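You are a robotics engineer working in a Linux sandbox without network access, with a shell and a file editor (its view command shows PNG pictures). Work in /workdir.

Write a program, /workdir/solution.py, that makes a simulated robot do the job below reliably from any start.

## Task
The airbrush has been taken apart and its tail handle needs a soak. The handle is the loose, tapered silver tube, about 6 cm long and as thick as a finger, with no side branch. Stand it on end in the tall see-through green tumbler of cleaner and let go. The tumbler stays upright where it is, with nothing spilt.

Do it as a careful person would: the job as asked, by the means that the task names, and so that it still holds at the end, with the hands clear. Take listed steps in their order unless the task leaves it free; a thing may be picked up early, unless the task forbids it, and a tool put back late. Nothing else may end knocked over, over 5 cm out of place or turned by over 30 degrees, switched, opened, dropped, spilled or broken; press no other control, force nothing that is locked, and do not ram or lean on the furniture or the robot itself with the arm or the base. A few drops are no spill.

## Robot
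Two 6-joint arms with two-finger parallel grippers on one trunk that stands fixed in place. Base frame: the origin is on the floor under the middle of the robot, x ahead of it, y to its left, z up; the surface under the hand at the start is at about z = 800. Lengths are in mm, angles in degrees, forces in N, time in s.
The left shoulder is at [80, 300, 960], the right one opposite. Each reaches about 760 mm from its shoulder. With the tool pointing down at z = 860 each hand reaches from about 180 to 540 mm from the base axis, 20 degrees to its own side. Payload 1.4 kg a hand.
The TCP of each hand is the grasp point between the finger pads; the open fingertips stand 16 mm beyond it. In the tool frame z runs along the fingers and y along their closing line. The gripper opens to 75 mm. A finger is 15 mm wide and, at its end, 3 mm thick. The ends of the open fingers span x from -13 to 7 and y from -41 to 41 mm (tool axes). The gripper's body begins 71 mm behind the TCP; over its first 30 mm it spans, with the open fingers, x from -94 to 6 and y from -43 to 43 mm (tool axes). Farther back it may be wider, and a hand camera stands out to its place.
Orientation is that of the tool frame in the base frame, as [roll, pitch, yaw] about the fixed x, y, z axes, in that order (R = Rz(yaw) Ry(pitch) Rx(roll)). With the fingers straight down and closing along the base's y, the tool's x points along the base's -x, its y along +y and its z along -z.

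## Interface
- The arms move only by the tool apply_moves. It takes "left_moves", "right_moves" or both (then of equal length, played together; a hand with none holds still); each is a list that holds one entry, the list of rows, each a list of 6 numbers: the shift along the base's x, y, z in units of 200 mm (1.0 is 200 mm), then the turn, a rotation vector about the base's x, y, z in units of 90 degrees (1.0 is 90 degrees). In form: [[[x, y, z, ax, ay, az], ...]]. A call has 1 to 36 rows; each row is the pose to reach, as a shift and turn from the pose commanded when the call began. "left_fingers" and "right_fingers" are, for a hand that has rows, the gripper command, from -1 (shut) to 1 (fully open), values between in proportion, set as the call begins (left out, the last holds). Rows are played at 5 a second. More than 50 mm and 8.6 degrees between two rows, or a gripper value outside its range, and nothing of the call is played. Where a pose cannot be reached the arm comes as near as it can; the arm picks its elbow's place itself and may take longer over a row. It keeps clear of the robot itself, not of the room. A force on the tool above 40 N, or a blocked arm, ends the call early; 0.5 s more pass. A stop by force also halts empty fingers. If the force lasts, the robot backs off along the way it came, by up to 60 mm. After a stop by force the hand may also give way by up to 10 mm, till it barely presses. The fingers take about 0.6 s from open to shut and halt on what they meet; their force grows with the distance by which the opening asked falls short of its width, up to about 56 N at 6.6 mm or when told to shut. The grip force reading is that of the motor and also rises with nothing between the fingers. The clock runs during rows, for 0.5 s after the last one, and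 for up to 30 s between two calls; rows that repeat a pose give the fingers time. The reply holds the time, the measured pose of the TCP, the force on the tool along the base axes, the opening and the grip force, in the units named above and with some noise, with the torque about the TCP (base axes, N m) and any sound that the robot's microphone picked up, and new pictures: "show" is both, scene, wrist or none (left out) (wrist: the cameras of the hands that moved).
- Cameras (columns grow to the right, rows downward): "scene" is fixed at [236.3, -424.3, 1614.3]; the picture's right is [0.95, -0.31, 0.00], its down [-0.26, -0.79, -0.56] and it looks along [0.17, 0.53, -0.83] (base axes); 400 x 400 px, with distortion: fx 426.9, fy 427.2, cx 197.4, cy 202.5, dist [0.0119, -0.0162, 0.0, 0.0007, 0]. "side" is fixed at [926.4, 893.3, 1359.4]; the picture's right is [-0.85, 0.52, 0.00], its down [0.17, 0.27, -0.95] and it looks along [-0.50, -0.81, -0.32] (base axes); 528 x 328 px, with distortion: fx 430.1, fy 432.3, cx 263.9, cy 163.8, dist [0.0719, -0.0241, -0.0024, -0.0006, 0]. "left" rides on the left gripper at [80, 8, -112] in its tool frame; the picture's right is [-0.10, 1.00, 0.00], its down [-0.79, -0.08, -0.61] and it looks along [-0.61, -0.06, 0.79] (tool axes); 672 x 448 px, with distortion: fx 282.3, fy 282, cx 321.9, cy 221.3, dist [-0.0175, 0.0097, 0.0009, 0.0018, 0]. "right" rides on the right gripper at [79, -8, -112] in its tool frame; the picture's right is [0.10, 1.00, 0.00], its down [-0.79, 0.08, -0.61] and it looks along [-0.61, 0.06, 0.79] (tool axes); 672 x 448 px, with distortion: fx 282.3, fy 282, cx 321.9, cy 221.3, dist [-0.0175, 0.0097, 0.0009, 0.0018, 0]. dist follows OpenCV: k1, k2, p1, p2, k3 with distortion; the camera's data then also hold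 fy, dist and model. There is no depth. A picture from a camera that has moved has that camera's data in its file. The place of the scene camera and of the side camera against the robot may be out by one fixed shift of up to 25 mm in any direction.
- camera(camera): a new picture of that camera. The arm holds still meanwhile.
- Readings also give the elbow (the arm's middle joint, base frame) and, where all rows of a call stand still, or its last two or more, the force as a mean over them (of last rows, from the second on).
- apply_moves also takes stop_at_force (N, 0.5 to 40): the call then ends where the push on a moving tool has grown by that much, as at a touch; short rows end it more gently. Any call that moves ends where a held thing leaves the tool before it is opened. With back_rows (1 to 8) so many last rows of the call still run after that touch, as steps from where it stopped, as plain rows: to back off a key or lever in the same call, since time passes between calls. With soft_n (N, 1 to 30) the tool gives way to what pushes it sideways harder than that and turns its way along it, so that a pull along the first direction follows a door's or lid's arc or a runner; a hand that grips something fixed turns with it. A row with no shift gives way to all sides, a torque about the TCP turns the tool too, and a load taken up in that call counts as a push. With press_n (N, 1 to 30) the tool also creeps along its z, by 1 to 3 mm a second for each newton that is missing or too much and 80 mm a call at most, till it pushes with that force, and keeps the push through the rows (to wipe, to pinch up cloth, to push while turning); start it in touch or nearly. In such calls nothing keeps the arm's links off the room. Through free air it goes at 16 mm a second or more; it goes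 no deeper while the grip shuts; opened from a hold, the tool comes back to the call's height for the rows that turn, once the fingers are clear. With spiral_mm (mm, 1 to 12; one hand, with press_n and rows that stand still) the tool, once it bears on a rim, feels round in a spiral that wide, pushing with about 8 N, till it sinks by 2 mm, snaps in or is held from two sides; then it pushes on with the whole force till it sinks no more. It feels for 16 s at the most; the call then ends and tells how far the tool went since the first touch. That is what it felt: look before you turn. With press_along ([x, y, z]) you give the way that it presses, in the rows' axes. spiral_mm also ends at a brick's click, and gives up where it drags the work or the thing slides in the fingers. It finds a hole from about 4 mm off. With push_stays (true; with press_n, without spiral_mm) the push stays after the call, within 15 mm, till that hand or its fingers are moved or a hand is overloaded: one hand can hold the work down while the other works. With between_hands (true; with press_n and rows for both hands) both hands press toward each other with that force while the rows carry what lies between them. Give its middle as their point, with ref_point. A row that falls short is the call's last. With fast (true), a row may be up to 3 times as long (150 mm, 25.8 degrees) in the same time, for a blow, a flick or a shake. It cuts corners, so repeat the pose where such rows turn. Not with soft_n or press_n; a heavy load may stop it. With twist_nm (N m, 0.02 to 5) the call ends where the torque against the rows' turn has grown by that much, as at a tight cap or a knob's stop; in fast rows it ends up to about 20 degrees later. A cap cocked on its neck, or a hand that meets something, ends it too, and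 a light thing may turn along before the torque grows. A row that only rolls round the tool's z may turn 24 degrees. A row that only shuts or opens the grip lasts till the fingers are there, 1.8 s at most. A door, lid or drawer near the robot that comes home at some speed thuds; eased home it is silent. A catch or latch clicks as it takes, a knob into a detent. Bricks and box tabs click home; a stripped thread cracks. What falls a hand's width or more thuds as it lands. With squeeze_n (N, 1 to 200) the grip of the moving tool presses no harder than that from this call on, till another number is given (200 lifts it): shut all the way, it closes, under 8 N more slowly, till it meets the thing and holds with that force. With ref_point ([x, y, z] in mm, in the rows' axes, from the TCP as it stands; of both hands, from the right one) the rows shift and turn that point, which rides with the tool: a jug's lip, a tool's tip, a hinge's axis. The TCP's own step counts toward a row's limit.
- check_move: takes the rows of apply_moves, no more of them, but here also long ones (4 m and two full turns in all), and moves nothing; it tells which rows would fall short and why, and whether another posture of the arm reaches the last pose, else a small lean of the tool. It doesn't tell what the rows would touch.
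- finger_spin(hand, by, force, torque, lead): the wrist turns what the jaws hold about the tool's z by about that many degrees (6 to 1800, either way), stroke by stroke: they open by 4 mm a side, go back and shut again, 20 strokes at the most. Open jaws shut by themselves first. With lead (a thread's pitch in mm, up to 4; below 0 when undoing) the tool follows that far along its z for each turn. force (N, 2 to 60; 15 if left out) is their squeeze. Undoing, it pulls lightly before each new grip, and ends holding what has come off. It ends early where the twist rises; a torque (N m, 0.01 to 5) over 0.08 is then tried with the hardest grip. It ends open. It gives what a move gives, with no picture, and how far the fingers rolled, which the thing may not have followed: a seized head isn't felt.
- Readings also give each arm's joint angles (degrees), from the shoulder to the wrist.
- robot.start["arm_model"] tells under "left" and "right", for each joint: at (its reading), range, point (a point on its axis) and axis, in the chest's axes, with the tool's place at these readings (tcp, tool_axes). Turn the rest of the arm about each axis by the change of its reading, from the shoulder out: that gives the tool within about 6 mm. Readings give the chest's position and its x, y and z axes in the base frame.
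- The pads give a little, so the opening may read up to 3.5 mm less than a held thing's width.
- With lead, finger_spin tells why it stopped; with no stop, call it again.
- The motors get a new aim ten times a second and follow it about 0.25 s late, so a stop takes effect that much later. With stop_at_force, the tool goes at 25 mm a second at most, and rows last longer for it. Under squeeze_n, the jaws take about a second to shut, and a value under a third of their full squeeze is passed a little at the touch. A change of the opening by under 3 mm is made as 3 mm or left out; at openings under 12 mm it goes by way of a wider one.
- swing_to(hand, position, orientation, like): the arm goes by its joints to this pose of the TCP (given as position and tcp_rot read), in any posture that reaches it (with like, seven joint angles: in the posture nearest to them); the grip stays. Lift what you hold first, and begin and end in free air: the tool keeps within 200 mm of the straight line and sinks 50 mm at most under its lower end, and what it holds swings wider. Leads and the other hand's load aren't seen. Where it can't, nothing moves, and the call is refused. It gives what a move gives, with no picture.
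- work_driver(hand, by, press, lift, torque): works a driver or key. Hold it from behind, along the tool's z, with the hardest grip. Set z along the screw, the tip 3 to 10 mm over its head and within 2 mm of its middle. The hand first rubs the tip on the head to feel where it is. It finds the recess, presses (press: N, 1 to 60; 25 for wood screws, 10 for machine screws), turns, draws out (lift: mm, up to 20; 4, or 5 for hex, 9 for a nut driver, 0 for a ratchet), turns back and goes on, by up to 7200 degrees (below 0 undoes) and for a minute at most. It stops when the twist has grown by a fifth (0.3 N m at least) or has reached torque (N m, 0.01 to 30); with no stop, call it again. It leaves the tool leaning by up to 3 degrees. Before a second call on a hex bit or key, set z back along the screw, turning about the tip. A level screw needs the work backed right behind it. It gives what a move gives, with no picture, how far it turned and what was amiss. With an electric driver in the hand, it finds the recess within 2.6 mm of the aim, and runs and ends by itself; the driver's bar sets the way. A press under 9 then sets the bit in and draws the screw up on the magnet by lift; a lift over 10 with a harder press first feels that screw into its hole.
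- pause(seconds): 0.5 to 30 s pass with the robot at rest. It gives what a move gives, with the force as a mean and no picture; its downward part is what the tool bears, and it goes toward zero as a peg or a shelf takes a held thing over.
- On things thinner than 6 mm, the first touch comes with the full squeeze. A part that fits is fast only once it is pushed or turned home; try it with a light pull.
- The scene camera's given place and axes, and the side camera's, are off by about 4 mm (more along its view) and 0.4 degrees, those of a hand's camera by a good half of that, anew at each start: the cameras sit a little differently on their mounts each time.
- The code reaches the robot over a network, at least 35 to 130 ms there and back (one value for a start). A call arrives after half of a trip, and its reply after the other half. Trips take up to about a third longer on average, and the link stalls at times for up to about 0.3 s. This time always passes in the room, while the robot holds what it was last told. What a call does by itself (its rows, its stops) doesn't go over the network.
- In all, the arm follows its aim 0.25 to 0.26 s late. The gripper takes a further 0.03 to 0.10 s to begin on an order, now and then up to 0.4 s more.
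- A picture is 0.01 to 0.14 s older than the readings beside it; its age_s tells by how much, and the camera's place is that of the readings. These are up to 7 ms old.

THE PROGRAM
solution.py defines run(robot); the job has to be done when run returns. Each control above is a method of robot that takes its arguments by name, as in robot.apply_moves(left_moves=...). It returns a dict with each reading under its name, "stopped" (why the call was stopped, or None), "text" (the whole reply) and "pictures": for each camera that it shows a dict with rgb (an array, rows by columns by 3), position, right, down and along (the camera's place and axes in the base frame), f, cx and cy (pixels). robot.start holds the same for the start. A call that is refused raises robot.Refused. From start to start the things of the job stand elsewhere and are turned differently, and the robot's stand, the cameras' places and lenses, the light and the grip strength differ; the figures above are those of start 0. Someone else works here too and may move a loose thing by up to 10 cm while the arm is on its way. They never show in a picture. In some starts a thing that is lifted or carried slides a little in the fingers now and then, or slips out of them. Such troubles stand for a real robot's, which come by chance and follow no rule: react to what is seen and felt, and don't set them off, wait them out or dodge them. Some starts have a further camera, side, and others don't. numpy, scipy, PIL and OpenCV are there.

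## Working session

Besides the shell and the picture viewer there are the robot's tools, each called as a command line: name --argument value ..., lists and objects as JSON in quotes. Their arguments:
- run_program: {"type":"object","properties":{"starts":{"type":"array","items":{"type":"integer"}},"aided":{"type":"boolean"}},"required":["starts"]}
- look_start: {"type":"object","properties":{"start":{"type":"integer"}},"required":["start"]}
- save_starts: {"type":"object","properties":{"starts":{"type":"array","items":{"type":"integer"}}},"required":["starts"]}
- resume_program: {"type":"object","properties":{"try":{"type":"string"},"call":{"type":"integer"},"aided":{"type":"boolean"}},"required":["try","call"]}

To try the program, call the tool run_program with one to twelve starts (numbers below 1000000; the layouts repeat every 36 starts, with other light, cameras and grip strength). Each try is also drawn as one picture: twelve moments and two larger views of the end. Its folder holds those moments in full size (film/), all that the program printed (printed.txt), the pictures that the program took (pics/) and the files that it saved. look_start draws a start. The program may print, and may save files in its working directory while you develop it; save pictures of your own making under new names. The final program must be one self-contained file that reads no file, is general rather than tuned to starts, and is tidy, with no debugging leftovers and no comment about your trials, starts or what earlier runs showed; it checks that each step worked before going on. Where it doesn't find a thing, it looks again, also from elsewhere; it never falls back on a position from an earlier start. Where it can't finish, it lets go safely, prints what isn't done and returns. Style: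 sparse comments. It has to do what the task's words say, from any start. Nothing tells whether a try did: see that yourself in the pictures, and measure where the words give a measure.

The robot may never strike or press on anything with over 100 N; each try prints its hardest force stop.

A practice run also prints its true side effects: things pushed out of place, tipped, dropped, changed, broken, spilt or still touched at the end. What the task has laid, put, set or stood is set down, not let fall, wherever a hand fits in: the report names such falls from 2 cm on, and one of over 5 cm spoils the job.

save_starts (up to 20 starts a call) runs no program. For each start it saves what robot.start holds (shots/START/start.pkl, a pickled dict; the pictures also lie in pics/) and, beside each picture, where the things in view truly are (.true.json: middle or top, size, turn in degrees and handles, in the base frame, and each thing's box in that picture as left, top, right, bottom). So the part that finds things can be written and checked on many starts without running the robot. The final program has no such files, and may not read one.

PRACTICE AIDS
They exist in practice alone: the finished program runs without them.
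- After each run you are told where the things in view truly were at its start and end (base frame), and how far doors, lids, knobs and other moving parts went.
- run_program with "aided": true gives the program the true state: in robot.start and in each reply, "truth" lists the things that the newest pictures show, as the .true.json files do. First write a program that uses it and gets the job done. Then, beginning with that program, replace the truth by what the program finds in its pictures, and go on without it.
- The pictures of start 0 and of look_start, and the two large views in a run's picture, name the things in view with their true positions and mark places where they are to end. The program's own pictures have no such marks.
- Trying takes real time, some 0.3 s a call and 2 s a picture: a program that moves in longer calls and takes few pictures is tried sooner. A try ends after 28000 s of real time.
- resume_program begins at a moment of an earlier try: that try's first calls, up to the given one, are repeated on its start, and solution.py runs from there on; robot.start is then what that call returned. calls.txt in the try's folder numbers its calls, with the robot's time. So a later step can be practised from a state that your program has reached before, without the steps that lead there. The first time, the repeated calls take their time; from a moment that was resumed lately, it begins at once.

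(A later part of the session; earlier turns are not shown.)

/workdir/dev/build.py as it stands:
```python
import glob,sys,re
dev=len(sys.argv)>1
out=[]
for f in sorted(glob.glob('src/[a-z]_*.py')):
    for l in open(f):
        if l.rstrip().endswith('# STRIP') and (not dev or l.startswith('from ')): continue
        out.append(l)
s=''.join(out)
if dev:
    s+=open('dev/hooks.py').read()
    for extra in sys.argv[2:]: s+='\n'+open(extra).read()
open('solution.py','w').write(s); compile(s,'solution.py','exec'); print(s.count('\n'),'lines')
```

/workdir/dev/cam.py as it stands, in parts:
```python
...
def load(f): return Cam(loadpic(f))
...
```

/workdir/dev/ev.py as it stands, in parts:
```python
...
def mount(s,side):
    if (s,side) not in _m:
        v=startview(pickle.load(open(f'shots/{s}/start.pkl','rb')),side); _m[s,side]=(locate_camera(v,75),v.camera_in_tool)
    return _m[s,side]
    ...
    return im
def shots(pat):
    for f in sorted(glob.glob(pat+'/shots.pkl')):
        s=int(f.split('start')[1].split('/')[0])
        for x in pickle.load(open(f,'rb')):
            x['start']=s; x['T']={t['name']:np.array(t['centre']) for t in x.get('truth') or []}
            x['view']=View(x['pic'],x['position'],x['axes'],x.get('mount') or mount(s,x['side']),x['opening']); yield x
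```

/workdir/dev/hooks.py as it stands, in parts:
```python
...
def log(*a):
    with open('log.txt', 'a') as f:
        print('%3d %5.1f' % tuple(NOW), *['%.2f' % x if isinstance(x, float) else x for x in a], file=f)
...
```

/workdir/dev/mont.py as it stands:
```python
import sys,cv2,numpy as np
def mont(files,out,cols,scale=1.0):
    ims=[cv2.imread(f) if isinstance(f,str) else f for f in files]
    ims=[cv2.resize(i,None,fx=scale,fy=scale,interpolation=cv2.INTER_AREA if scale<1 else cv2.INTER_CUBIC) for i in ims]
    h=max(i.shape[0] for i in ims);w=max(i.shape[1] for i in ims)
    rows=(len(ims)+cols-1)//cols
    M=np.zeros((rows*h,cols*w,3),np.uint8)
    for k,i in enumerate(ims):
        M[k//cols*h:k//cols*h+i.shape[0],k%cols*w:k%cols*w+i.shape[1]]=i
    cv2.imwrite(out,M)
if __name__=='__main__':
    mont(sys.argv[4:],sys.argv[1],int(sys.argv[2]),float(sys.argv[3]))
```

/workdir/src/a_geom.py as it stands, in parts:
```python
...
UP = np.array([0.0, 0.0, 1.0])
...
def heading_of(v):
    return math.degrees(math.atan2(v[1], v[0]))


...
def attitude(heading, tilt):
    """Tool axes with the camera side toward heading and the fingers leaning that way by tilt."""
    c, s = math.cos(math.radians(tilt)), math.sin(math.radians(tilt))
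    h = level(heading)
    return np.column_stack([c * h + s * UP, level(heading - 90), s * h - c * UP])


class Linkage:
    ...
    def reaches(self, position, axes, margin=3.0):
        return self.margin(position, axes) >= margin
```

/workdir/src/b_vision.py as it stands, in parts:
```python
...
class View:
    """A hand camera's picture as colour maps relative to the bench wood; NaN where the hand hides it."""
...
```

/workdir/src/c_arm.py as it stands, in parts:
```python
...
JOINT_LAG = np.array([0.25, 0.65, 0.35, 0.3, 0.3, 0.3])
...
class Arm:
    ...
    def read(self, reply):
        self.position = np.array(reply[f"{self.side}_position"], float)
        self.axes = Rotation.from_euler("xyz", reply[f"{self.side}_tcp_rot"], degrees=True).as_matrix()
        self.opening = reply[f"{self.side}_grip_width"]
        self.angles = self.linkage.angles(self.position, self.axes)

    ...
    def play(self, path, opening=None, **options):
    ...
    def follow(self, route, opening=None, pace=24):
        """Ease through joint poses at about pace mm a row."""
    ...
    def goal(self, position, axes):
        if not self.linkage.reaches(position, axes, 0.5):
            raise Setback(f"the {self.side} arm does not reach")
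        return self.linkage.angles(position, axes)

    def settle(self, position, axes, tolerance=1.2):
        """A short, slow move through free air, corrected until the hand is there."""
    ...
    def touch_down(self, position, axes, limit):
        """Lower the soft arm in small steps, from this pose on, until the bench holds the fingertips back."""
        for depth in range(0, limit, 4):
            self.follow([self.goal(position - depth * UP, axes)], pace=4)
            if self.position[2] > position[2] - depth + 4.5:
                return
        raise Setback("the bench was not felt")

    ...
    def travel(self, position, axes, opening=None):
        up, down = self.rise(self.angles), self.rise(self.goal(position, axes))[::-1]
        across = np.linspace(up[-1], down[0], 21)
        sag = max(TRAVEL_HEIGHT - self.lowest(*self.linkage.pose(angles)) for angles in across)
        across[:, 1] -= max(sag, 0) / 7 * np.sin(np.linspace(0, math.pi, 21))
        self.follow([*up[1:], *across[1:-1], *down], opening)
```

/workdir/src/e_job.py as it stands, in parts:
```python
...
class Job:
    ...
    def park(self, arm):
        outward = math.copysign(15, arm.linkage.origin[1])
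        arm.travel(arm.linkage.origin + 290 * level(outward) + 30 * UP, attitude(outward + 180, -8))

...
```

```bash
cd /workdir && cut -c1-210 runs/008_start0/log.txt; echo; grep -v "settle\|travel\|choose\|find_t" runs/008_start2/log.txt | cut -c1-170 | head -90
```

```text
  1   2.5   l park/travel/follow [339.4 376.2 989.7] w75.0  
  2   5.9   r locate/survey/travel/follow [ 448.6  -81.3 1009.3] w8.1  
  3   6.7   r locate/survey/look [ 448.6  -81.2 1009.4] w8.1   A[ 480.0 -106.0  805.0] y0.0 t93 R[511.0  71.0 846.0] y109.0 t0
  3   6.7 find_tumbler [510.6  71.6 795.2] lean[-1.7 -2.1] sc0.55 [0.6 0.7 0.6 0.5] ok
  3   6.7 find_handles [ 476.3 -104.1  800.0] hd90 pr0.88 SURE ex0.95 gl0.14 sz0.98 tp1.54 wh1.06 al0.93 | [280.7 127.2 826.4] hd-91 pr0.39  ex0.80 gl0.08 sz1.08 tp1.04 wh0.58 al0.84
  4  10.5   r locate/inspect/travel/follow [ 442.4 -111.5  944.7] w75.0  
  5  11.3   r locate/inspect/look [ 442.3 -111.5  944.6] w75.0   A[ 480.0 -106.0  805.0] y0.0 t93 R[511.0  71.0 846.0] y109.0 t0
  5  11.3 find_tumbler [471.0  -2.9 794.8] lean[-1.3  2.2] sc0.13 [0.2 0.1 0.3 0.1] REJECTED
  5  11.3 find_handles [ 475.2 -105.6  807.5] hd89 pr0.92 SURE ex0.95 gl0.13 sz1.01 tp1.44 wh1.04 al0.96 | [ 590.8 -211.9  826.9] hd-117 pr0.43  ex0.52 gl0.54 sz1.14 tp1.25 wh1.07 al0.83 | [603.8 -61.3 805.7] h
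  5  11.3 choose right [11.0  0.0 28.0  0.0]
  6  19.7   r pick/travel/follow [ 473.3 -135.3  858.8] w25.1  
  7  20.5   r pick/spot_handle/look [ 473.3 -135.4  858.7] w25.1   A[ 480.0 -106.0  805.0] y0.0 t93 R[511.0  71.0 846.0] y109.0 t0
  7  20.5 find_handles [ 480.4 -105.1  807.1] hd90 pr0.83 SURE ex0.93 gl0.26 sz1.01 tp1.60 wh1.01 al0.90
  7  20.5 find_tumbler [ 494.0 -133.4  807.6] lean[ 2.4 -1.8] sc0.26 [0.2 0.6 0.4 0.1] REJECTED
  7  20.5 choose right [11.0  0.0 28.0  0.0]
  8  23.2   r pick/settle/follow [ 480.6 -136.6  832.9] w25.1  
  9  24.0   r pick/spot_handle/look [ 480.6 -136.5  833.0] w25.1   A[ 480.0 -106.0  805.0] y0.0 t93 R[511.0  71.0 846.0] y109.0 t0
  9  24.0 find_handles [ 480.7 -105.0  806.5] hd91 pr0.82 SURE ex0.93 gl0.40 sz1.00 tp1.64 wh0.99 al0.89 | [474.8 -53.2 819.9] hd-25 pr0.43  ex0.51 gl0.24 sz1.09 tp1.14 wh0.95 al0.89
 10  25.7   r pick/settle/follow [ 482.2 -135.5  826.3] w25.1  
 11  27.1   r pick/touch_down/follow [ 480.7 -136.0  819.7] w25.1  
 12  28.3   r pick/touch_down/follow [ 480.1 -134.1  819.5] w25.1  
 13  29.1   r pick/spot_handle/look [ 480.2 -134.1  819.5] w25.1   A[ 480.0 -106.0  805.0] y0.0 t93 R[511.0  71.0 846.0] y109.0 t0
 13  29.1 find_handles [ 480.0 -102.8  806.0] hd91 pr0.83 SURE ex0.94 gl0.46 sz1.00 tp1.63 wh0.98 al0.90
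 13  29.1 miss 0.35 -0.47 -1.84
 14  32.6   r pick/set_fingers [ 478.4 -133.8  819.6] w7.7  
 15  33.5   r pick/look [ 478.5 -133.8  819.6] w7.7   A[ 479.0 -105.0  805.0] y-2.0 t93 R[511.0  71.0 846.0] y109.0 t0
 16  35.9   r pick/follow [ 477.5 -134.1  865.2] w7.7  
 17  36.7   r pick/look [ 477.5 -134.1  865.2] w7.7   A[ 477.0 -105.0  850.0] y-1.0 t93 R[511.0  71.0 846.0] y109.0 t0
 18  44.6   r insert/travel/follow [449.9  20.6 988.6] w7.7  
 19  45.4   r insert/look [449.9  20.6 988.7] w7.7   A[446.0  21.0 956.0] y124.0 t30 R[511.0  71.0 846.0] y109.0 t0
 19  45.4 find_tumbler [503.4  64.3 796.8] lean[-4.3  2.4] sc0.50 [0.7 0.8 0.5 0.3] ok
 20  49.4   r insert/settle/follow [499.2  62.3 964.7] w7.7  
 21  50.8   r insert/settle/follow [500.6  60.5 964.3] w7.7  
 22  52.0   r insert/settle/follow [499.3  63.1 965.2] w7.5  
 23  53.0   r insert/settle/follow [501.1  61.2 965.4] w7.5  
 24  54.0   r insert/settle/follow [500.5  62.6 965.8] w7.5  
 25  54.9   r insert/look [500.5  62.6 965.9] w7.5   A[504.0  68.0 933.0] y121.0 t14 R[511.0  71.0 846.0] y109.0 t0
 25  54.9 track_tumbler [507.0  64.8 800.4] lean[-4.1  3.0] sc0.40 [0.7 0.6 0.0 0.2] ok
 25  54.9 dip 66 [4.3 0.4 5.9]
 26  56.3   r insert/settle/follow [504.3  62.2 970.4] w7.5  
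 27  57.1   r insert/look [504.3  62.2 970.4] w7.5   A[507.0  69.0 939.0] y121.0 t13 R[511.0  71.0 846.0] y109.0 t0
 27  57.1 track_tumbler [509.5  64.1 801.3] lean[-3.3  2.2] sc0.44 [0.6 0.5 0.0 0.4] ok
 27  57.1 dip 66 [3.0 0.1 2.3]
 28  59.4   r insert/settle/follow [507.9  63.8 937.2] w7.5  
 29  60.2   r insert/look [507.2  62.8 935.7] w7.5   A[510.0  69.0 904.0] y121.0 t14 R[511.0  71.0 846.0] y109.0 t0
 29  60.2 track_tumbler [512.1  66.0 800.7] lean[-2.0  0.6] sc0.59 [0.8 0.7 0.0 0.6] ok
 29  60.2 dip 30 [2.7 1.4 0.4]
 30  61.9   r insert/settle/follow [508.0  63.7 910.1] w7.5  
 31  63.1   r insert/settle/follow [511.1  65.4 914.7] w7.5  
 32  64.3   r insert/settle/follow [508.4  63.9 909.6] w7.5  
 33  65.8   r insert/settle/follow [508.5  63.5 910.7] w7.5  
 34  67.0   r insert/settle/follow [510.0  65.0 912.5] w7.5  
 35  67.8   r insert/look [510.1  64.9 912.5] w7.5   A[512.0  70.0 880.0] y121.0 t16 R[511.0  71.0 846.0] y109.0 t0
 35  67.8 track_tumbler [513.0  68.5 800.4] lean[-1.4  0.1] sc0.59 [0.8 0.6 0.0 0.6] ok
 35  67.8 dip 6 [ 0.7  1.8 -0.8]
 36  69.7   r insert/settle/follow [511.2  67.7 891.5] w7.5  
 37  70.5   r insert/look [511.2  67.7 891.4] w7.5   A[514.0  71.0 859.0] y121.0 t17 R[511.0  71.0 846.0] y109.0 t0
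 37  70.5 track_tumbler [513.1  70.9 799.4] lean[-0.7 -0.3] sc0.64 [0.8 0.7 0.7 0.6] ok
 37  70.5 dip None [-0.3  1.4 -1.3]
 38  72.5   r insert/set_fingers [511.0  67.8 891.2] w12.3  
 39  73.3   r insert/look [511.0  67.8 891.1] w12.3   A[516.0  74.0 835.0] y124.0 t21 R[512.0  72.0 846.0] y109.0 t0
 40  76.4   r insert/settle/follow [511.7  68.7 935.9] w12.3  
 41  77.2   r insert/look [511.7  68.8 936.0] w12.3   A[516.0  74.0 835.0] y124.0 t21 R[512.0  72.0 846.0] y109.0 t0
 42  78.7   r insert/travel/follow [489.2  49.7 968.2] w75.0  
 43  79.5   r insert/look [489.1  49.7 968.1] w75.0   A[516.0  74.0 835.0] y124.0 t21 R[512.0  72.0 846.0] y109.0 t0
 44  84.5   r park/travel/follow [ 341.9 -373.9  993.4] w75.0  

  3   6.5   r locate/survey/look [ 450.6  -77.3 1009.9] w7.2   A[ 580.0 -106.0  805.0] y0.0 t93 R[446.0   0.0 846.0] y-85.0 t0
  3   6.5 find_handles [ 555.3 -122.7  831.4] hd87 pr0.90 SURE ex0.95 gl0.14 sz1.16 tp1.47 wh1.07 al0.96 | [444.4  37.9 831.4] hd-106 pr0.57  ex0.68 gl0.29 sz1.11 tp1.04 
  5  11.6   r locate/inspect/look [ 523.1 -125.4  947.4] w74.9   A[ 580.0 -106.0  805.0] y0.0 t93 R[446.0   0.0 846.0] y-85.0 t0
  5  11.6 find_handles [ 577.2 -111.7  806.4] hd86 pr0.88 SURE ex0.94 gl0.16 sz1.01 tp1.21 wh1.04 al0.93 | [475.0  33.4 779.8] hd69 pr0.56 SURE ex0.87 gl0.20 sz0.83 tp1.2
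  7  20.7   r pick/spot_handle/look [ 575.2 -142.0  859.2] w25.1   A[ 580.0 -106.0  805.0] y0.0 t93 R[446.0   0.0 846.0] y-85.0 t0
  7  20.7 find_handles [ 581.3 -105.8  799.7] hd88 pr0.84 SURE ex0.94 gl0.26 sz0.97 tp1.55 wh1.01 al0.90
 10  25.3   r pick/spot_handle/look [ 581.2 -137.6  825.9] w25.1   A[ 580.0 -106.0  805.0] y0.0 t93 R[446.0   0.0 846.0] y-85.0 t0
 10  25.3 find_handles [ 582.0 -102.5  799.4] hd89 pr0.85 SURE ex0.94 gl0.35 sz1.00 tp1.81 wh1.01 al0.90
 12  28.4   r pick/touch_down/follow [ 581.8 -135.1  814.3] w25.1  
 13  29.2   r pick/spot_handle/look [ 581.5 -134.3  814.1] w25.1   A[ 580.0 -106.0  805.0] y0.0 t93 R[446.0   0.0 846.0] y-85.0 t0
 13  29.2 find_handles [ 582.3 -102.5  801.2] hd89 pr0.83 SURE ex0.95 gl0.43 sz1.01 tp1.75 wh0.99 al0.89
 13  29.2 miss 1.00 -0.06 -1.07
 14  32.4   r pick/set_fingers [ 583.1 -133.3  818.3] w0.0  
 15  33.2   r pick/look [ 583.2 -133.3  818.3] w0.0   A[ 581.0 -103.0  806.0] y3.0 t95 R[446.0   0.0 846.0] y-85.0 t0
 16  34.8   r let_go/set_fingers [ 585.9 -133.8  818.0] w6.1  
 17  35.9   r let_go/set_fingers [ 585.1 -133.9  814.3] w25.1  
 19  44.3   r locate/inspect/look [ 517.5 -117.4  944.6] w74.9   A[ 574.0 -104.0  805.0] y-2.0 t93 R[446.0   0.0 846.0] y-85.0 t0
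 19  44.3 find_handles [ 569.6 -107.2  808.7] hd93 pr0.90 SURE ex0.95 gl0.16 sz1.02 tp1.47 wh1.04 al0.95
 21  52.9   r pick/spot_handle/look [ 571.8 -138.2  863.5] w25.1   A[ 574.0 -104.0  805.0] y-2.0 t93 R[446.0   0.0 846.0] y-85.0 t0
 21  52.9 find_handles [ 575.0 -103.9  801.2] hd96 pr0.84 SURE ex0.93 gl0.24 sz0.98 tp1.56 wh1.02 al0.90 | [ 476.7 -140.9  802.9] hd85 pr0.38  ex0.38 gl0.09 sz0.99 tp1.03
 25  58.6   r pick/spot_handle/look [ 576.4 -134.2  822.8] w25.1   A[ 574.0 -104.0  805.0] y-2.0 t93 R[446.0   0.0 846.0] y-85.0 t0
 25  58.6 find_handles [575.7 -98.7 801.4] hd96 pr0.86 SURE ex0.93 gl0.35 sz1.00 tp1.75 wh1.00 al0.93
 28  62.5   r pick/touch_down/follow [ 578.7 -129.9  816.0] w25.1  
 29  63.3   r pick/spot_handle/look [ 578.7 -129.9  816.0] w25.1   A[ 574.0 -104.0  805.0] y-2.0 t93 R[446.0   0.0 846.0] y-85.0 t0
 29  63.3 find_handles [576.2 -98.9 801.5] hd96 pr0.85 SURE ex0.93 gl0.45 sz1.00 tp1.72 wh0.99 al0.92
 29  63.3 miss 0.30 0.31 -2.78
 30  65.5   r pick/set_fingers [ 583.2 -129.6  821.4] w0.0 stopped in row 2 (right hand): the held thing left the tool; the commanded pose is now the measured one 
 31  67.3   r let_go/set_fingers [ 583.3 -130.1  821.3] w6.1  
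 32  68.5   r let_go/set_fingers [ 582.8 -129.8  820.1] w25.1  
 34  76.2   r locate/inspect/look [ 521.4 -109.5  946.2] w74.9   A[ 578.0 -100.0  805.0] y-2.0 t93 R[446.0   0.0 846.0] y-85.0 t0
 34  76.2 find_handles [ 572.4 -104.4  810.2] hd94 pr0.88 SURE ex0.94 gl0.16 sz1.02 tp1.42 wh1.05 al0.94 | [471.8  20.8 816.5] hd69 pr0.50  ex0.79 gl0.17 sz1.05 tp1.17 wh
 36  84.9   r pick/spot_handle/look [ 573.4 -134.0  857.4] w26.2   A[ 578.0 -100.0  805.0] y-2.0 t93 R[446.0   0.0 846.0] y-85.0 t0
 36  84.9 find_handles [579.1 -99.7 799.2] hd96 pr0.84 SURE ex0.94 gl0.26 sz0.97 tp1.57 wh1.02 al0.89 | [ 475.9 -134.4  801.3] hd-94 pr0.40  ex0.40 gl0.09 sz0.98 tp1.04 w
 39  90.0   r pick/spot_handle/look [ 581.2 -131.4  825.6] w26.2   A[ 578.0 -100.0  805.0] y-2.0 t93 R[446.0   0.0 846.0] y-85.0 t0
 39  90.0 find_handles [580.6 -97.6 800.5] hd96 pr0.84 SURE ex0.93 gl0.37 sz1.01 tp1.60 wh0.99 al0.91
 42  94.3   r pick/touch_down/follow [ 583.3 -128.1  815.7] w26.2  
 43  95.1   r pick/spot_handle/look [ 583.3 -128.1  815.7] w26.2   A[ 578.0 -100.0  805.0] y-2.0 t93 R[446.0   0.0 846.0] y-85.0 t0
 43  95.1 find_handles [579.8 -94.3 800.6] hd96 pr0.87 SURE ex0.94 gl0.39 sz1.00 tp1.59 wh1.00 al0.92
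 43  95.1 miss 3.04 1.25 -3.47
 46  99.2   r pick/spot_handle/look [ 582.7 -125.8  823.5] w26.2   A[ 578.0 -100.0  805.0] y-2.0 t93 R[446.0   0.0 846.0] y-85.0 t0
 46  99.2 find_handles [580.9 -97.0 800.2] hd96 pr0.84 SURE ex0.93 gl0.43 sz1.00 tp1.61 wh0.99 al0.91
 51 106.6   r pick/touch_down/follow [ 582.3 -126.0  815.7] w26.2  
 52 107.4   r pick/spot_handle/look [ 582.2 -126.3  815.5] w26.2   A[ 578.0 -100.0  805.0] y-2.0 t93 R[446.0   0.0 846.0] y-85.0 t0
 52 107.4 find_handles [579.8 -94.4 800.2] hd96 pr0.83 SURE ex0.94 gl0.43 sz1.00 tp1.60 wh0.97 al0.92
 52 107.4 miss 1.01 0.11 -3.62
 53 110.6   r pick/set_fingers [ 583.6 -126.1  815.6] w6.5  
 54 111.4   r pick/look [ 583.6 -126.1  815.6] w6.5   A[580.0 -99.0 806.0] y-3.0 t94 R[446.0   0.0 846.0] y-85.0 t0
 55 113.8   r pick/follow [ 581.5 -127.1  851.1] w0.0 stopped in row 7 (right hand): the held thing left the tool; the commanded pose is now the measured one 
 56 115.4   r let_go/set_fingers [ 580.9 -127.5  848.9] w6.1  
 57 116.6   r let_go/set_fingers [ 580.7 -127.2  851.2] w25.1  
 59 124.1   r locate/inspect/look [ 513.5 -110.4  946.0] w74.9   A[575.0 -86.0 806.0] y-2.0 t93 R[446.0   0.0 846.0] y-85.0 t0
 59 124.1 find_handles [567.1 -90.5 814.0] hd95 pr0.89 SURE ex0.94 gl0.16 sz1.04 tp1.30 wh1.03 al0.95 | [488.3  57.0 790.4] hd67 pr0.49 SURE ex0.85 gl0.13 sz0.94 tp1.23 w
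 61 132.7   r pick/spot_handle/look [ 569.6 -120.6  868.4] w25.1   A[575.0 -86.0 806.0] y-2.0 t93 R[446.0   0.0 846.0] y-85.0 t0
 61 132.7 find_handles [576.3 -86.5 799.0] hd98 pr0.84 SURE ex0.93 gl0.24 sz0.97 tp1.53 wh1.02 al0.90 | [ 475.2 -134.1  801.6] hd-93 pr0.38  ex0.39 gl0.08 sz0.98 tp1.06 w
 66 140.4   r pick/spot_handle/look [ 579.4 -118.1  825.3] w25.1   A[575.0 -86.0 806.0] y-2.0 t93 R[446.0   0.0 846.0] y-85.0 t0
 66 140.4 find_handles [577.9 -83.3 801.8] hd97 pr0.85 SURE ex0.93 gl0.35 sz1.02 tp1.64 wh0.99 al0.93
 72 149.5   r pick/touch_down/follow [ 580.6 -114.0  815.9] w25.1  
 73 150.3   r pick/spot_handle/look [ 580.6 -114.0  815.8] w25.1   A[575.0 -86.0 806.0] y-2.0 t93 R[446.0   0.0 846.0] y-85.0 t0
 73 150.3 find_handles [576.9 -80.6 801.4] hd97 pr0.84 SURE ex0.93 gl0.40 sz1.00 tp1.59 wh0.99 al0.92
 73 150.3 miss 2.71 0.35 -2.74
 75 153.6   r pick/spot_handle/look [ 579.2 -111.4  830.5] w25.1   A[575.0 -86.0 806.0] y-2.0 t93 R[446.0   0.0 846.0] y-85.0 t0
 75 153.6 find_handles [576.6 -81.1 802.3] hd98 pr0.85 SURE ex0.92 gl0.35 sz1.01 tp1.47 wh1.01 al0.92
 77 156.9   r pick/touch_down/follow [ 580.7 -111.8  816.0] w25.1  
 78 157.7   r pick/spot_handle/look [ 580.7 -111.8  815.9] w25.1   A[575.0 -86.0 806.0] y-2.0 t93 R[446.0   0.0 846.0] y-85.0 t0
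 78 157.7 find_handles [576.6 -80.1 802.5] hd98 pr0.84 SURE ex0.94 gl0.43 sz1.00 tp1.61 wh0.99 al0.90
 78 157.7 miss 1.01 0.97 -1.86
 79 160.9   r pick/set_fingers [ 580.1 -111.5  815.3] w6.8  
 80 161.7   r pick/look [ 580.2 -111.5  815.3] w6.8   A[576.0 -85.0 805.0] y-1.0 t93 R[446.0   0.0 846.0] y-85.0 t0
 81 164.1   r pick/follow [ 582.4 -112.0  876.2] w6.8  
 82 164.9   r pick/look [ 582.4 -112.0  876.1] w6.8   A[578.0 -85.0 865.0] y-1.0 t93 R[446.0   0.0 846.0] y-85.0 t0
 84 172.9   r insert/look [ 387.2  -47.5 1001.4] w6.8   A[386.0 -46.0 968.0] y-166.0 t26 R[446.0   0.0 846.0] y-85.0 t0
 86 177.4   r insert/look [443.7 -10.1 966.3] w6.8   A[447.0  -4.0 935.0] y-164.0 t12 R[446.0   0.0 846.0] y-85.0 t0
 86 177.4 track_tumbler [446.6  -3.0 800.5] lean[-1.8 -0.6] sc0.65 [0.7 0.7 0.0 0.7] ok
 86 177.4 dip 66 [0.6 5.4 5.5]
 90 181.8   r insert/look [443.9  -4.6 971.4] w6.8   A[449.0   0.0 939.0] y-164.0 t13 R[446.0   0.0 846.0] y-85.0 t0
 90 181.8 track_tumbler [445.1  -1.2 801.5] lean[-1.3 -0.9] sc0.57 [0.5 0.5 0.0 0.7] ok
 90 181.8 dip 66 [-1.0  1.7  1.5]
 92 185.2   r insert/look [443.5  -2.0 937.7] w6.8   A[448.0   2.0 906.0] y-164.0 t13 R[446.0   0.0 846.0] y-85.0 t0
 92 185.2 track_tumbler [445.3  -0.2 800.2] lean[-1.2 -0.8] sc0.68 [0.8 0.8 0.0 0.7] ok
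 92 185.2 dip 30 [-0.4  0.0 -2.1]
 94 187.9   r insert/look [443.3  -1.2 912.1] w6.8   A[448.0   2.0 880.0] y-163.0 t13 R[446.0   0.0 846.0] y-85.0 t0
 94 187.9 track_tumbler [445.8   1.0 799.6] lean[-1.1 -0.6] sc0.59 [0.7 0.6 0.0 0.6] ok
 94 187.9 dip 6 [ 0.2  0.4 -1.2]
 98 193.1   r insert/look [443.8  -1.3 890.4] w6.8   A[448.0   2.0 859.0] y-163.0 t13 R[446.0   0.0 846.0] y-85.0 t0
 98 193.1 track_tumbler [447.0   0.5 799.0] lean[-1.3 -0.8] sc0.61 [0.7 0.7 0.7 0.5] ok
 98 193.1 dip None [ 0.9  0.1 -0.7]
 99 195.1   r insert/set_fingers [443.7  -1.5 890.2] w11.0  
100 195.9   r insert/look [443.7  -1.5 890.2] w11.0   A[451.0   4.0 835.0] y-162.0 t18 R[446.0   0.0 846.0] y-85.0 t0
102 199.5   r insert/look [445.4  -1.5 935.4] w11.0   A[451.0   4.0 835.0] y-162.0 t18 R[446.0   0.0 846.0] y-85.0 t0
104 201.7   r insert/look [422.6 -18.3 968.1] w74.9   A[451.0   4.0 835.0] y-162.0 t18 R[446.0   0.0 846.0] y-85.0 t0
```

```bash
cd /workdir && python3 - <<'E'
import sys;sys.path[:0]=['dev','src']
from ev import *
fs=['runs/008_start0/pics/%03d_right.png'%i for i in (13,15)]+['runs/008_start2/pics/%03d_right.png'%i for i in (13,15,52,54,80,82)]
mont([cv2.imread(f)[60:260,250:400] for f in fs],'view/a.png',4,2)
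E
```

```text
[ WARN:0@0.286] global loadsave.cpp:275 findDecoder imread_('runs/008_start0/pics/013_right.png'): can't open/read file: check file path/integrity
Traceback (most recent call last):
  File "<stdin>", line 4, in <module>
TypeError: 'NoneType' object is not subscriptable
```

View /workdir/view/a.png

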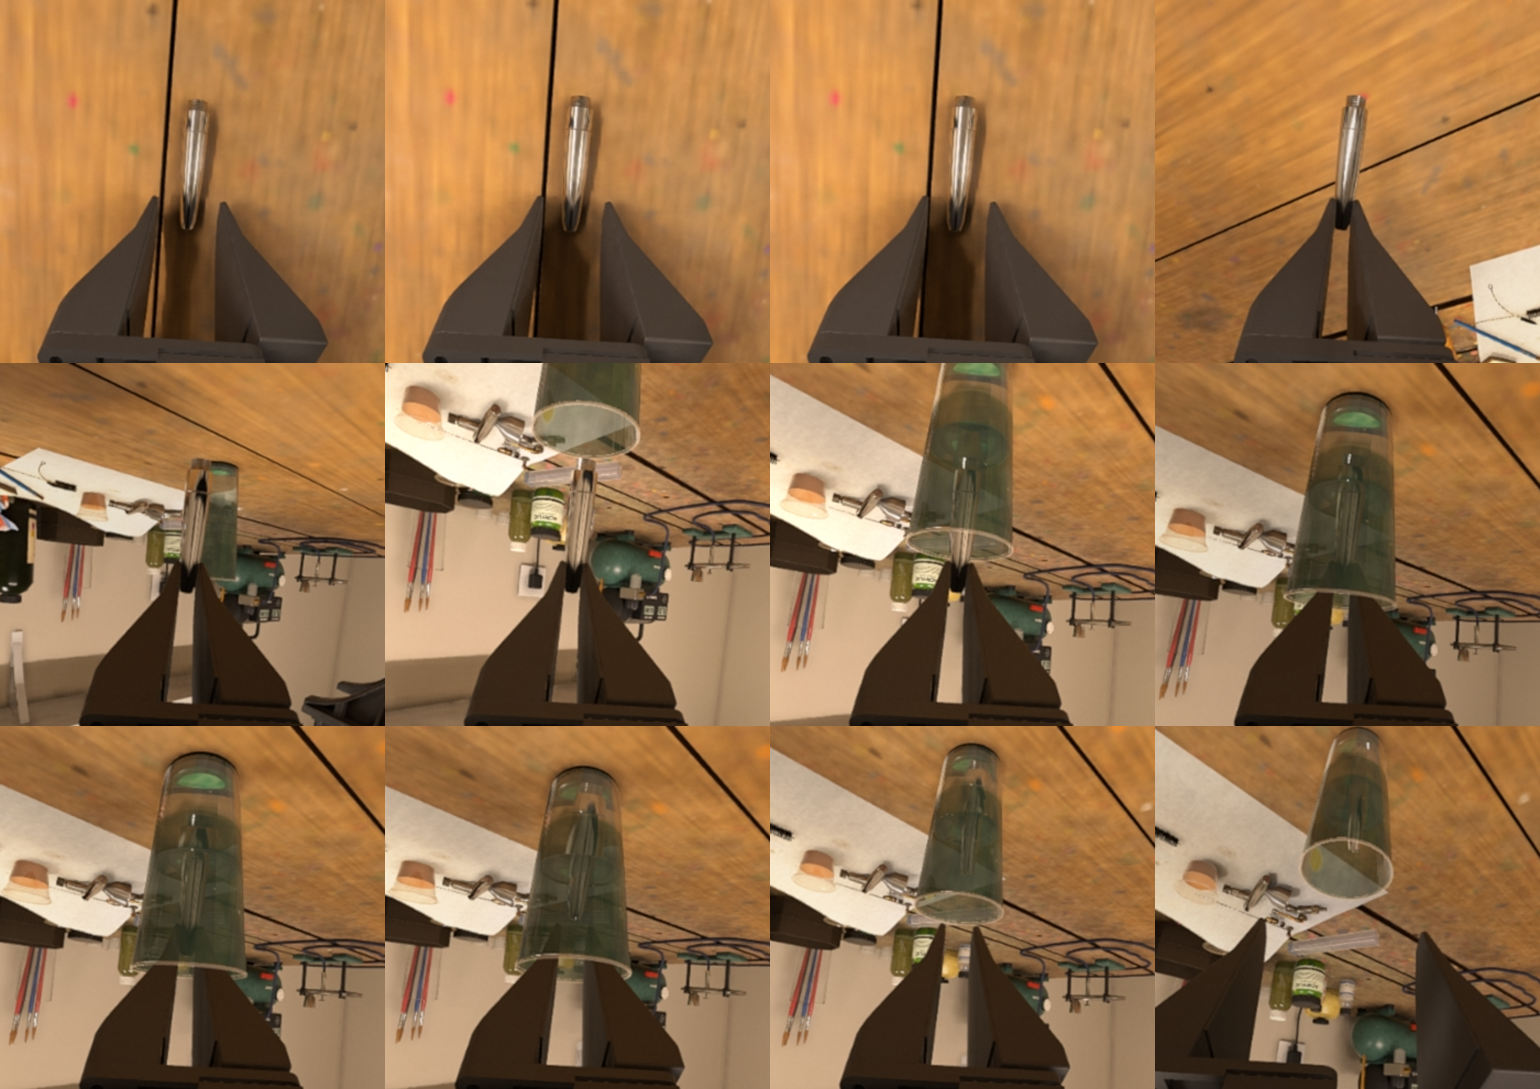

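```bash
cd /workdir && ls runs/008_start0 runs/008_start0/pics runs/008_start2/pics | grep -v json | tr '\n' ' '; head -5 runs/008_start0/calls.txt | cut -c1-200
```

```text
runs/008_start0: calls.txt film film.png log.txt pics printed.txt shots.pkl solution.py  runs/008_start0/pics: 000_left.png 000_right.png 000_scene.png 000_side.png 004_right.png 006_right.png 010_right.png 012_right.png 017_right.png 020_right.png 022_right.png 025_right.png 032_right.png 035_right.png 037_right.png 045_right.png 047_right.png 050_right.png 052_right.png 055_right.png  runs/008_start2/pics: 000_left.png 000_right.png 000_scene.png 000_side.png 004_right.png 007_right.png 010_right.png 013_right.png 017_right.png 020_right.png 025_right.png 028_right.png 033_right.png 037_right.png 045_right.png 048_right.png 052_right.png 057_right.png 060_right.png 068_right.png 070_right.png 077_right.png 080_right.png 086_right.png 094_right.png 096_right.png 100_right.png 102_right.png 105_right.png 107_right.png 110_right.png 114_right.png 117_right.png 119_right.png 123_right.png 126_right.png 128_right.png 130_right.png 1 2.5 s apply_moves
2 5.9 s apply_moves
3 6.7 s apply_moves
4 10.5 s apply_moves
5 11.3 s apply_moves
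```

```bash
cd /workdir && python3 - <<'E'
s=open('dev/ev.py').read()
a=s.index('def shots')
s=s[:a]+'''def shots(pat,tag='',calls=None):
    for f in sorted(glob.glob(pat+'/shots.pkl')):
        s=int(f.split('start')[1].split('/')[0])
        pics=sorted((p for p in glob.glob(os.path.dirname(f)+'/pics/*.png') if not os.path.basename(p).startswith('000')),key=lambda p:int(os.path.basename(p).split('_')[0]))
        for x,p in zip(pickle.load(open(f,'rb')),pics):
            if tag not in x['tag'] or (calls and x['call'] not in calls): continue
            if 'rgb' not in x['pic']: x['pic']['rgb']=cv2.imread(p)[...,::-1]
            x['bgr']=np.ascontiguousarray(x['pic']['rgb'][...,::-1]); x['file']=p
            x['start']=s; x['T']={t['name']:np.array(t['centre']) for t in x.get('truth') or []}
            x['view']=View(x['pic'],x['position'],x['axes'],x.get('mount') or mount(s,x['side']),x['opening']); yield x
def label(im,t):
    im=im.copy(); cv2.putText(im,str(t),(2,11),0,.4,(255,255,255),1); return im
'''
open('dev/ev.py','w').write(s)
E
cat > dev/show.py <<'E'
# show.py cols scale x0,y0,x1,y1 run:calls|tag ...
from ev import *
x0,y0,x1,y1=map(int,sys.argv[3].split(',')); ims=[]
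for a in sys.argv[4:]:
    r,c=a.split(':')
    for x in (shots('runs/'+r,'',[int(i) for i in c.split(',')]) if c[:1].isdigit() else shots('runs/'+r,c)):
        ims.append(label(x['bgr'][y0:y1,x0:x1],'%d/%d'%(x['start'],x['call'])))
mont(ims,'view/a.png',int(sys.argv[1]),float(sys.argv[2]))
E
python3 dev/show.py 4 2 250,60,400,260 008_start0:13,15 008_start2:13,15,52,54,80,82
```

```text
(no output)
```

View /workdir/view/a.png

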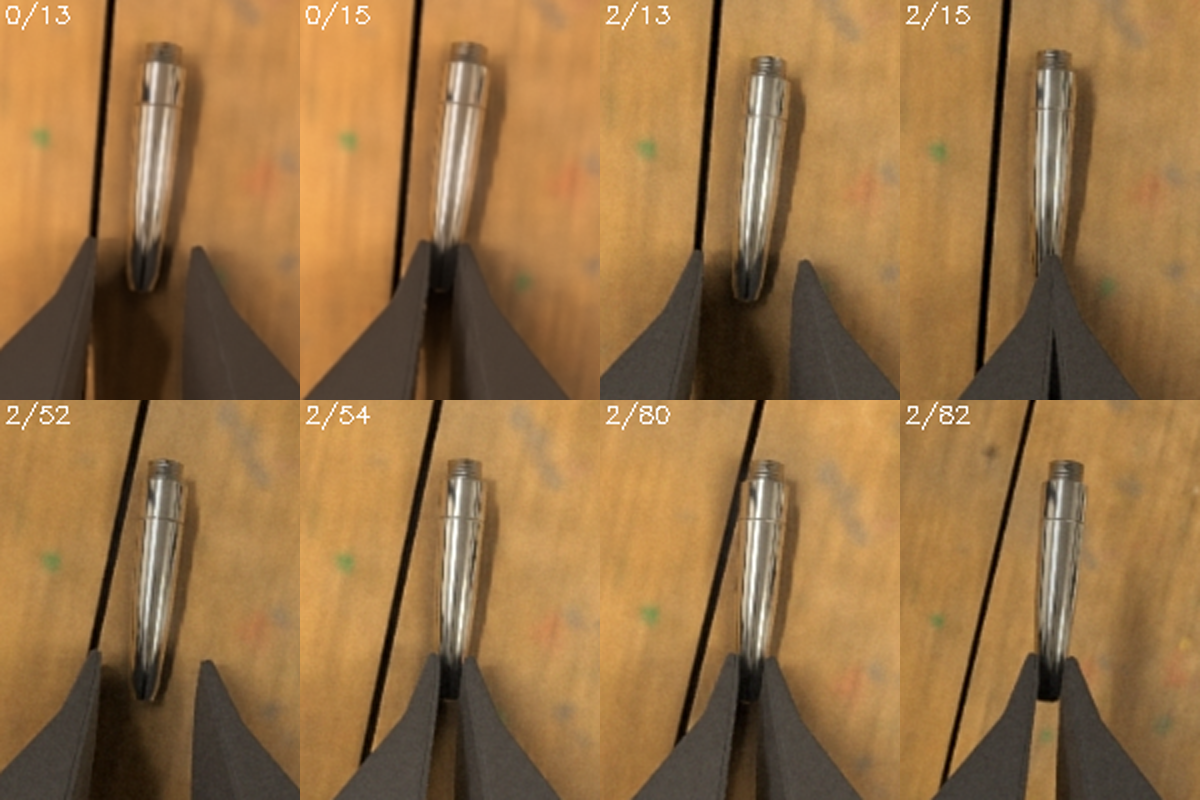

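```bash
cd /workdir && cat > dev/x6.py <<'E'
def _old_run(robot):
    job=Job(robot); a=job.arms['right']; job.park(job.arms['left'])
    out=[]
    p0=np.array([420,-290,800.])
    a.travel(p0+[0,0,50],attitude(180,-24),8)
    for t in (-24,-16,-8,0,6,12,18,22,26,30,34):
        R=attitude(180,t); p=p0-R@[0,0,16]+[0,0,7*abs(math.sin(math.radians(t)))]
        if not a.linkage.reaches(p+15*UP,R): R=attitude(90,t); p=p0-R@[0,0,16]+[0,0,7*abs(math.sin(math.radians(t)))]; a.travel(p+25*UP,R)
        a.settle(p+15*UP,R,3)
        a.touch_down(p+4*UP,R,40)
        out.append((math.degrees(math.asin(a.axes[2,0])),heading_of(a.axes[:,0]),a.position[2]))
        a.settle(p+15*UP,R,5)
    log('RESULT',np.array(out).T)
E
python3 dev/build.py dev dev/x6.py
```

```text
952 lines
```

run_program --starts '[0,8]' --aided true

```text
start 0: the program ran to its end; ended at 115 s after 66 calls; force stops 0; side effects: none; picture: runs/009_start0/film.png
truly, at the start (base frame, mm): airbrush handle middle [480.0, -106.0, 805.0], turned 0.0 degrees; rinse tumbler middle [511.0, 71.0, 846.0], turned 109.0 degrees; air valve middle [686.0, 169.0, 806.0], turned 51.0 degrees; needle case middle [734.0, 245.0, 808.0], turned 69.0 degrees; chuck nut middle [714.0, 175.0, 804.0], turned 179.0 degrees; spring guide middle [706.0, 153.0, 805.0], turned 9.0 degrees; needle guide middle [729.0, 161.0, 803.0], turned -174.0 degrees; airbrush body middle [706.0, 103.0, 808.0], turned 101.0 degrees; needle spring middle [742.0, 153.0, 803.0], turned 8.0 degrees; airbrush trigger middle [758.0, 182.0, 807.0], turned -90.0 degrees; needle cap middle [754.0, 168.0, 803.0], turned -90.0 degrees; sculpting spatula middle [739.0, -127.0, 802.0], turned -84.0 degrees; nozzle head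 middle [753.0, 153.0, 804.0], turned -169.0 degrees; wooden clay tool middle [724.0, -99.0, 805.0], turned -94.0 degrees; steel pick middle [731.0, -117.0, 803.0], turned -85.0 degrees; pliers handle middle [754.0, -148.0, 806.0], turned to -0.0 degrees (shut 0.0, open 28.0)
truly, at the end (base frame, mm): airbrush handle middle [480.0, -106.0, 805.0], turned 0.0 degrees; rinse tumbler middle [511.0, 71.0, 846.0], turned 109.0 degrees; sculpting spatula middle [739.0, -127.0, 802.0], turned -84.0 degrees; wooden clay tool middle [724.0, -99.0, 805.0], turned -94.0 degrees; steel pick middle [731.0, -117.0, 803.0], turned -85.0 degrees; pliers middle [747.0, -163.0, 805.0], turned -73.0 degrees; pliers handle middle [754.0, -148.0, 806.0], turned to -0.0 degrees (shut 0.0, open 28.0); blank vinyl toy middle [680.0, -585.0, 855.0], turned -90.0 degrees; turntable plate middle [680.0, -585.0, 819.0], turned to 0.0 degrees (shut 0.0, open 360.0); painting turntable middle [680.0, -585.0, 807.0], turned -90.0 degrees; blank toy head middle [680.0, -585.0, 914.0], turned -90.0 degrees; small cleaning brush middle [674.0, -17.0, 803.0], turned -51.0 degrees; big cleaning brush middle [689.0, -30.0, 804.0], turned -4.0 degrees; paper scrap middle [792.0, -86.0, 801.0], its own corners [[781.0, -73.0, 800.0], [781.0, -96.0, 801.0], [805.0, -98.0, 801.0], [799.0, -82.0, 800.0]], 100% lying open; paper scrap middle [835.0, -170.0, 804.0], its own corners [[831.0, -155.0, 800.0], [831.0, -188.0, 800.0], [849.0, -195.0, 800.0], [845.0, -160.0, 800.0]], 100% lying open; blue paintbrush middle [739.0, -36.0, 803.0], turned -58.0 degrees
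truly, parts that move: pliers handle turns from 0 (shut) to 28 (open) degrees: -0 at the start, -0 to -0 on the way, -0 at the end; turntable plate turns from 0 (shut) to 360 (open) degrees: 0 at the start, 0 to 0 on the way, 0 at the end

start 8: the program ran to its end; ended at 118 s after 71 calls; force stops 0; side effects: none; picture: runs/009_start8/film.png
truly, at the start (base frame, mm): airbrush handle middle [480.0, -56.0, 805.0], turned 0.0 degrees; rinse tumbler middle [443.0, 116.0, 846.0], turned 43.0 degrees; air valve middle [686.0, 219.0, 806.0], turned 51.0 degrees; needle case middle [734.0, 295.0, 808.0], turned 69.0 degrees; airbrush body middle [706.0, 153.0, 808.0], turned 101.0 degrees; needle guide middle [729.0, 211.0, 803.0], turned -174.0 degrees; blank toy head middle [680.0, -535.0, 914.0], turned -90.0 degrees; top drawer middle [468.0, -400.0, 537.0], slid to 0.0 (shut 0.0, open 315.0); blank vinyl toy middle [680.0, -535.0, 855.0], turned -90.0 degrees; needle spring middle [742.0, 203.0, 803.0], turned 8.0 degrees; turntable plate middle [680.0, -535.0, 819.0], turned to 0.0 degrees (shut 0.0, open 360.0); painting turntable middle [680.0, -535.0, 807.0], turned -90.0 degrees; airbrush trigger middle [758.0, 232.0, 807.0], turned -90.0 degrees; nozzle head middle [753.0, 203.0, 804.0], turned -169.0 degrees; small plastic cup middle [717.0, 98.0, 816.0], turned -90.0 degrees; paper towel middle [725.0, 119.0, 803.0], its own corners [[600.0, 256.0, 800.0], [597.0, 2.0, 800.0], [849.0, -27.0, 800.0], [844.0, 240.0, 833.0]], 100% lying open
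truly, at the end (base frame, mm): airbrush handle middle [480.0, -56.0, 805.0], turned 0.0 degrees; rinse tumbler middle [443.0, 116.0, 846.0], turned 43.0 degrees; top drawer middle [468.0, -400.0, 537.0], slid to 0.0 (shut 0.0, open 315.0); turntable plate middle [680.0, -535.0, 819.0], turned to 0.0 degrees (shut 0.0, open 360.0); painting turntable middle [680.0, -535.0, 807.0], turned -90.0 degrees; sculpting spatula middle [739.0, -77.0, 802.0], turned -84.0 degrees; pliers middle [747.0, -113.0, 805.0], turned -73.0 degrees; pliers handle middle [754.0, -98.0, 806.0], turned to -0.0 degrees (shut 0.0, open 28.0); steel pick middle [731.0, -67.0, 803.0], turned -85.0 degrees; wooden clay tool middle [724.0, -49.0, 805.0], turned -94.0 degrees; second drawer middle [468.0, -400.0, 441.0], slid to 0.0 (shut 0.0, open 315.0); air valve middle [686.0, 219.0, 806.0], turned 51.0 degrees; unsanded vinyl toy middle [850.0, -355.0, 831.0], turned -80.0 degrees; unsanded toy head middle [850.0, -355.0, 890.0], turned -80.0 degrees; small cleaning brush middle [674.0, 33.0, 803.0], turned -51.0 degrees; wash bottle middle [855.0, -215.0, 885.0], turned -90.0 degrees
truly, parts that move: top drawer slides from 0 (shut) to 315 (open) mm: 0 at the start, 0 to 0 on the way, 0 at the end; turntable plate turns from 0 (shut) to 360 (open) degrees: 0 at the start, 0 to 0 on the way, 0 at the end; pliers handle turns from 0 (shut) to 28 (open) degrees: -0 at the start, -0 to -0 on the way, -0 at the end; second drawer slides from 0 (shut) to 315 (open) mm: 0 at the start, 0 to 0 on the way, 0 at the end
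```

```bash
cd /workdir && grep -A3 RESULT runs/009*/log.txt
```

```text
runs/009_start0/log.txt: 66 115.2 RESULT [[ -23.8  -16.2   -7.8    0.1    5.7   12.1   18.2   22.3   26.7   30.4   34.3]
runs/009_start0/log.txt- [-179.9  180.0  180.0 -179.9 -179.9 -179.9 -180.0   90.1   89.5   89.6   90.1]
runs/009_start0/log.txt- [ 814.7  815.0  815.2  815.1  816.0  817.7  818.8  819.1  819.5  819.9  820.0]]
--
runs/009_start8/log.txt: 71 118.2 RESULT [[ -23.8  -16.3   -8.2   -0.4    5.7   11.6   17.7   22.0   26.3   30.2   34.4]
runs/009_start8/log.txt- [-180.0  179.9  179.9 -180.0 -179.9 -180.0  179.9   90.3   90.1   90.2   89.7]
runs/009_start8/log.txt- [ 813.6  814.4  815.3  815.4  816.4  818.0  819.5  815.2  815.3  815.4  815.7]]
```

```bash
cd /workdir && cat > dev/x7.py <<'E'
def _old_run(robot):
    job=Job(robot); a=job.arms['right']; job.park(job.arms['left'])
    def ramp_to(c,n=3): a.play([a.command+(c-a.command)*math.sin(math.pi/2*k/n)**2 for k in range(1,n+1)])
    for p0,R in ((np.array([620,-250,960.]),attitude(185,-47)),(np.array([520,-200,870.]),attitude(90,28))):
      for name in 'ABCDE':
        rng=np.random.default_rng(1); a.lead=np.outer([-1,1],JOINT_LAG); a.travel(p0,R,8); sag=np.zeros(6); E=[]
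        for i in range(14):
            p=p0+rng.uniform(-4,4,3); g=a.goal(p,R); e=[]; extra=np.zeros(6)
            for k in range(3):
                err=g-a.angles
                if name=='A':
                    share=a.follow([g],pace=6); a.lead+=.5*(share==1)*np.clip(g-a.angles,-.6,.6)
                elif name=='B':
                    ramp_to(g+sag+.75*JOINT_LAG*np.clip(err/.15,-1,1)); sag+=.4*(g-a.angles)
                elif name=='C':
                    ramp_to(g+sag+JOINT_LAG*np.tanh(err/.3)); sag+=.4*(g-a.angles)
                elif name=='D':
                    ramp_to(g+sag+JOINT_LAG*np.tanh(err/.2),7); sag+=.3*(g-a.angles)
                elif name=='E':
                    g2=a.goal(p,a.axes if k else R); err=g2-a.angles
                    ramp_to(g2+sag+JOINT_LAG*np.tanh(err/.2),4); sag+=.3*(g2-a.angles)
                e.append(np.linalg.norm(p-a.position))
            E.append(e)
        log('RESULT',name,np.mean(E,0),np.max(E,0),sag*10)
E
python3 dev/build.py dev dev/x7.py
```

```text
963 lines
```

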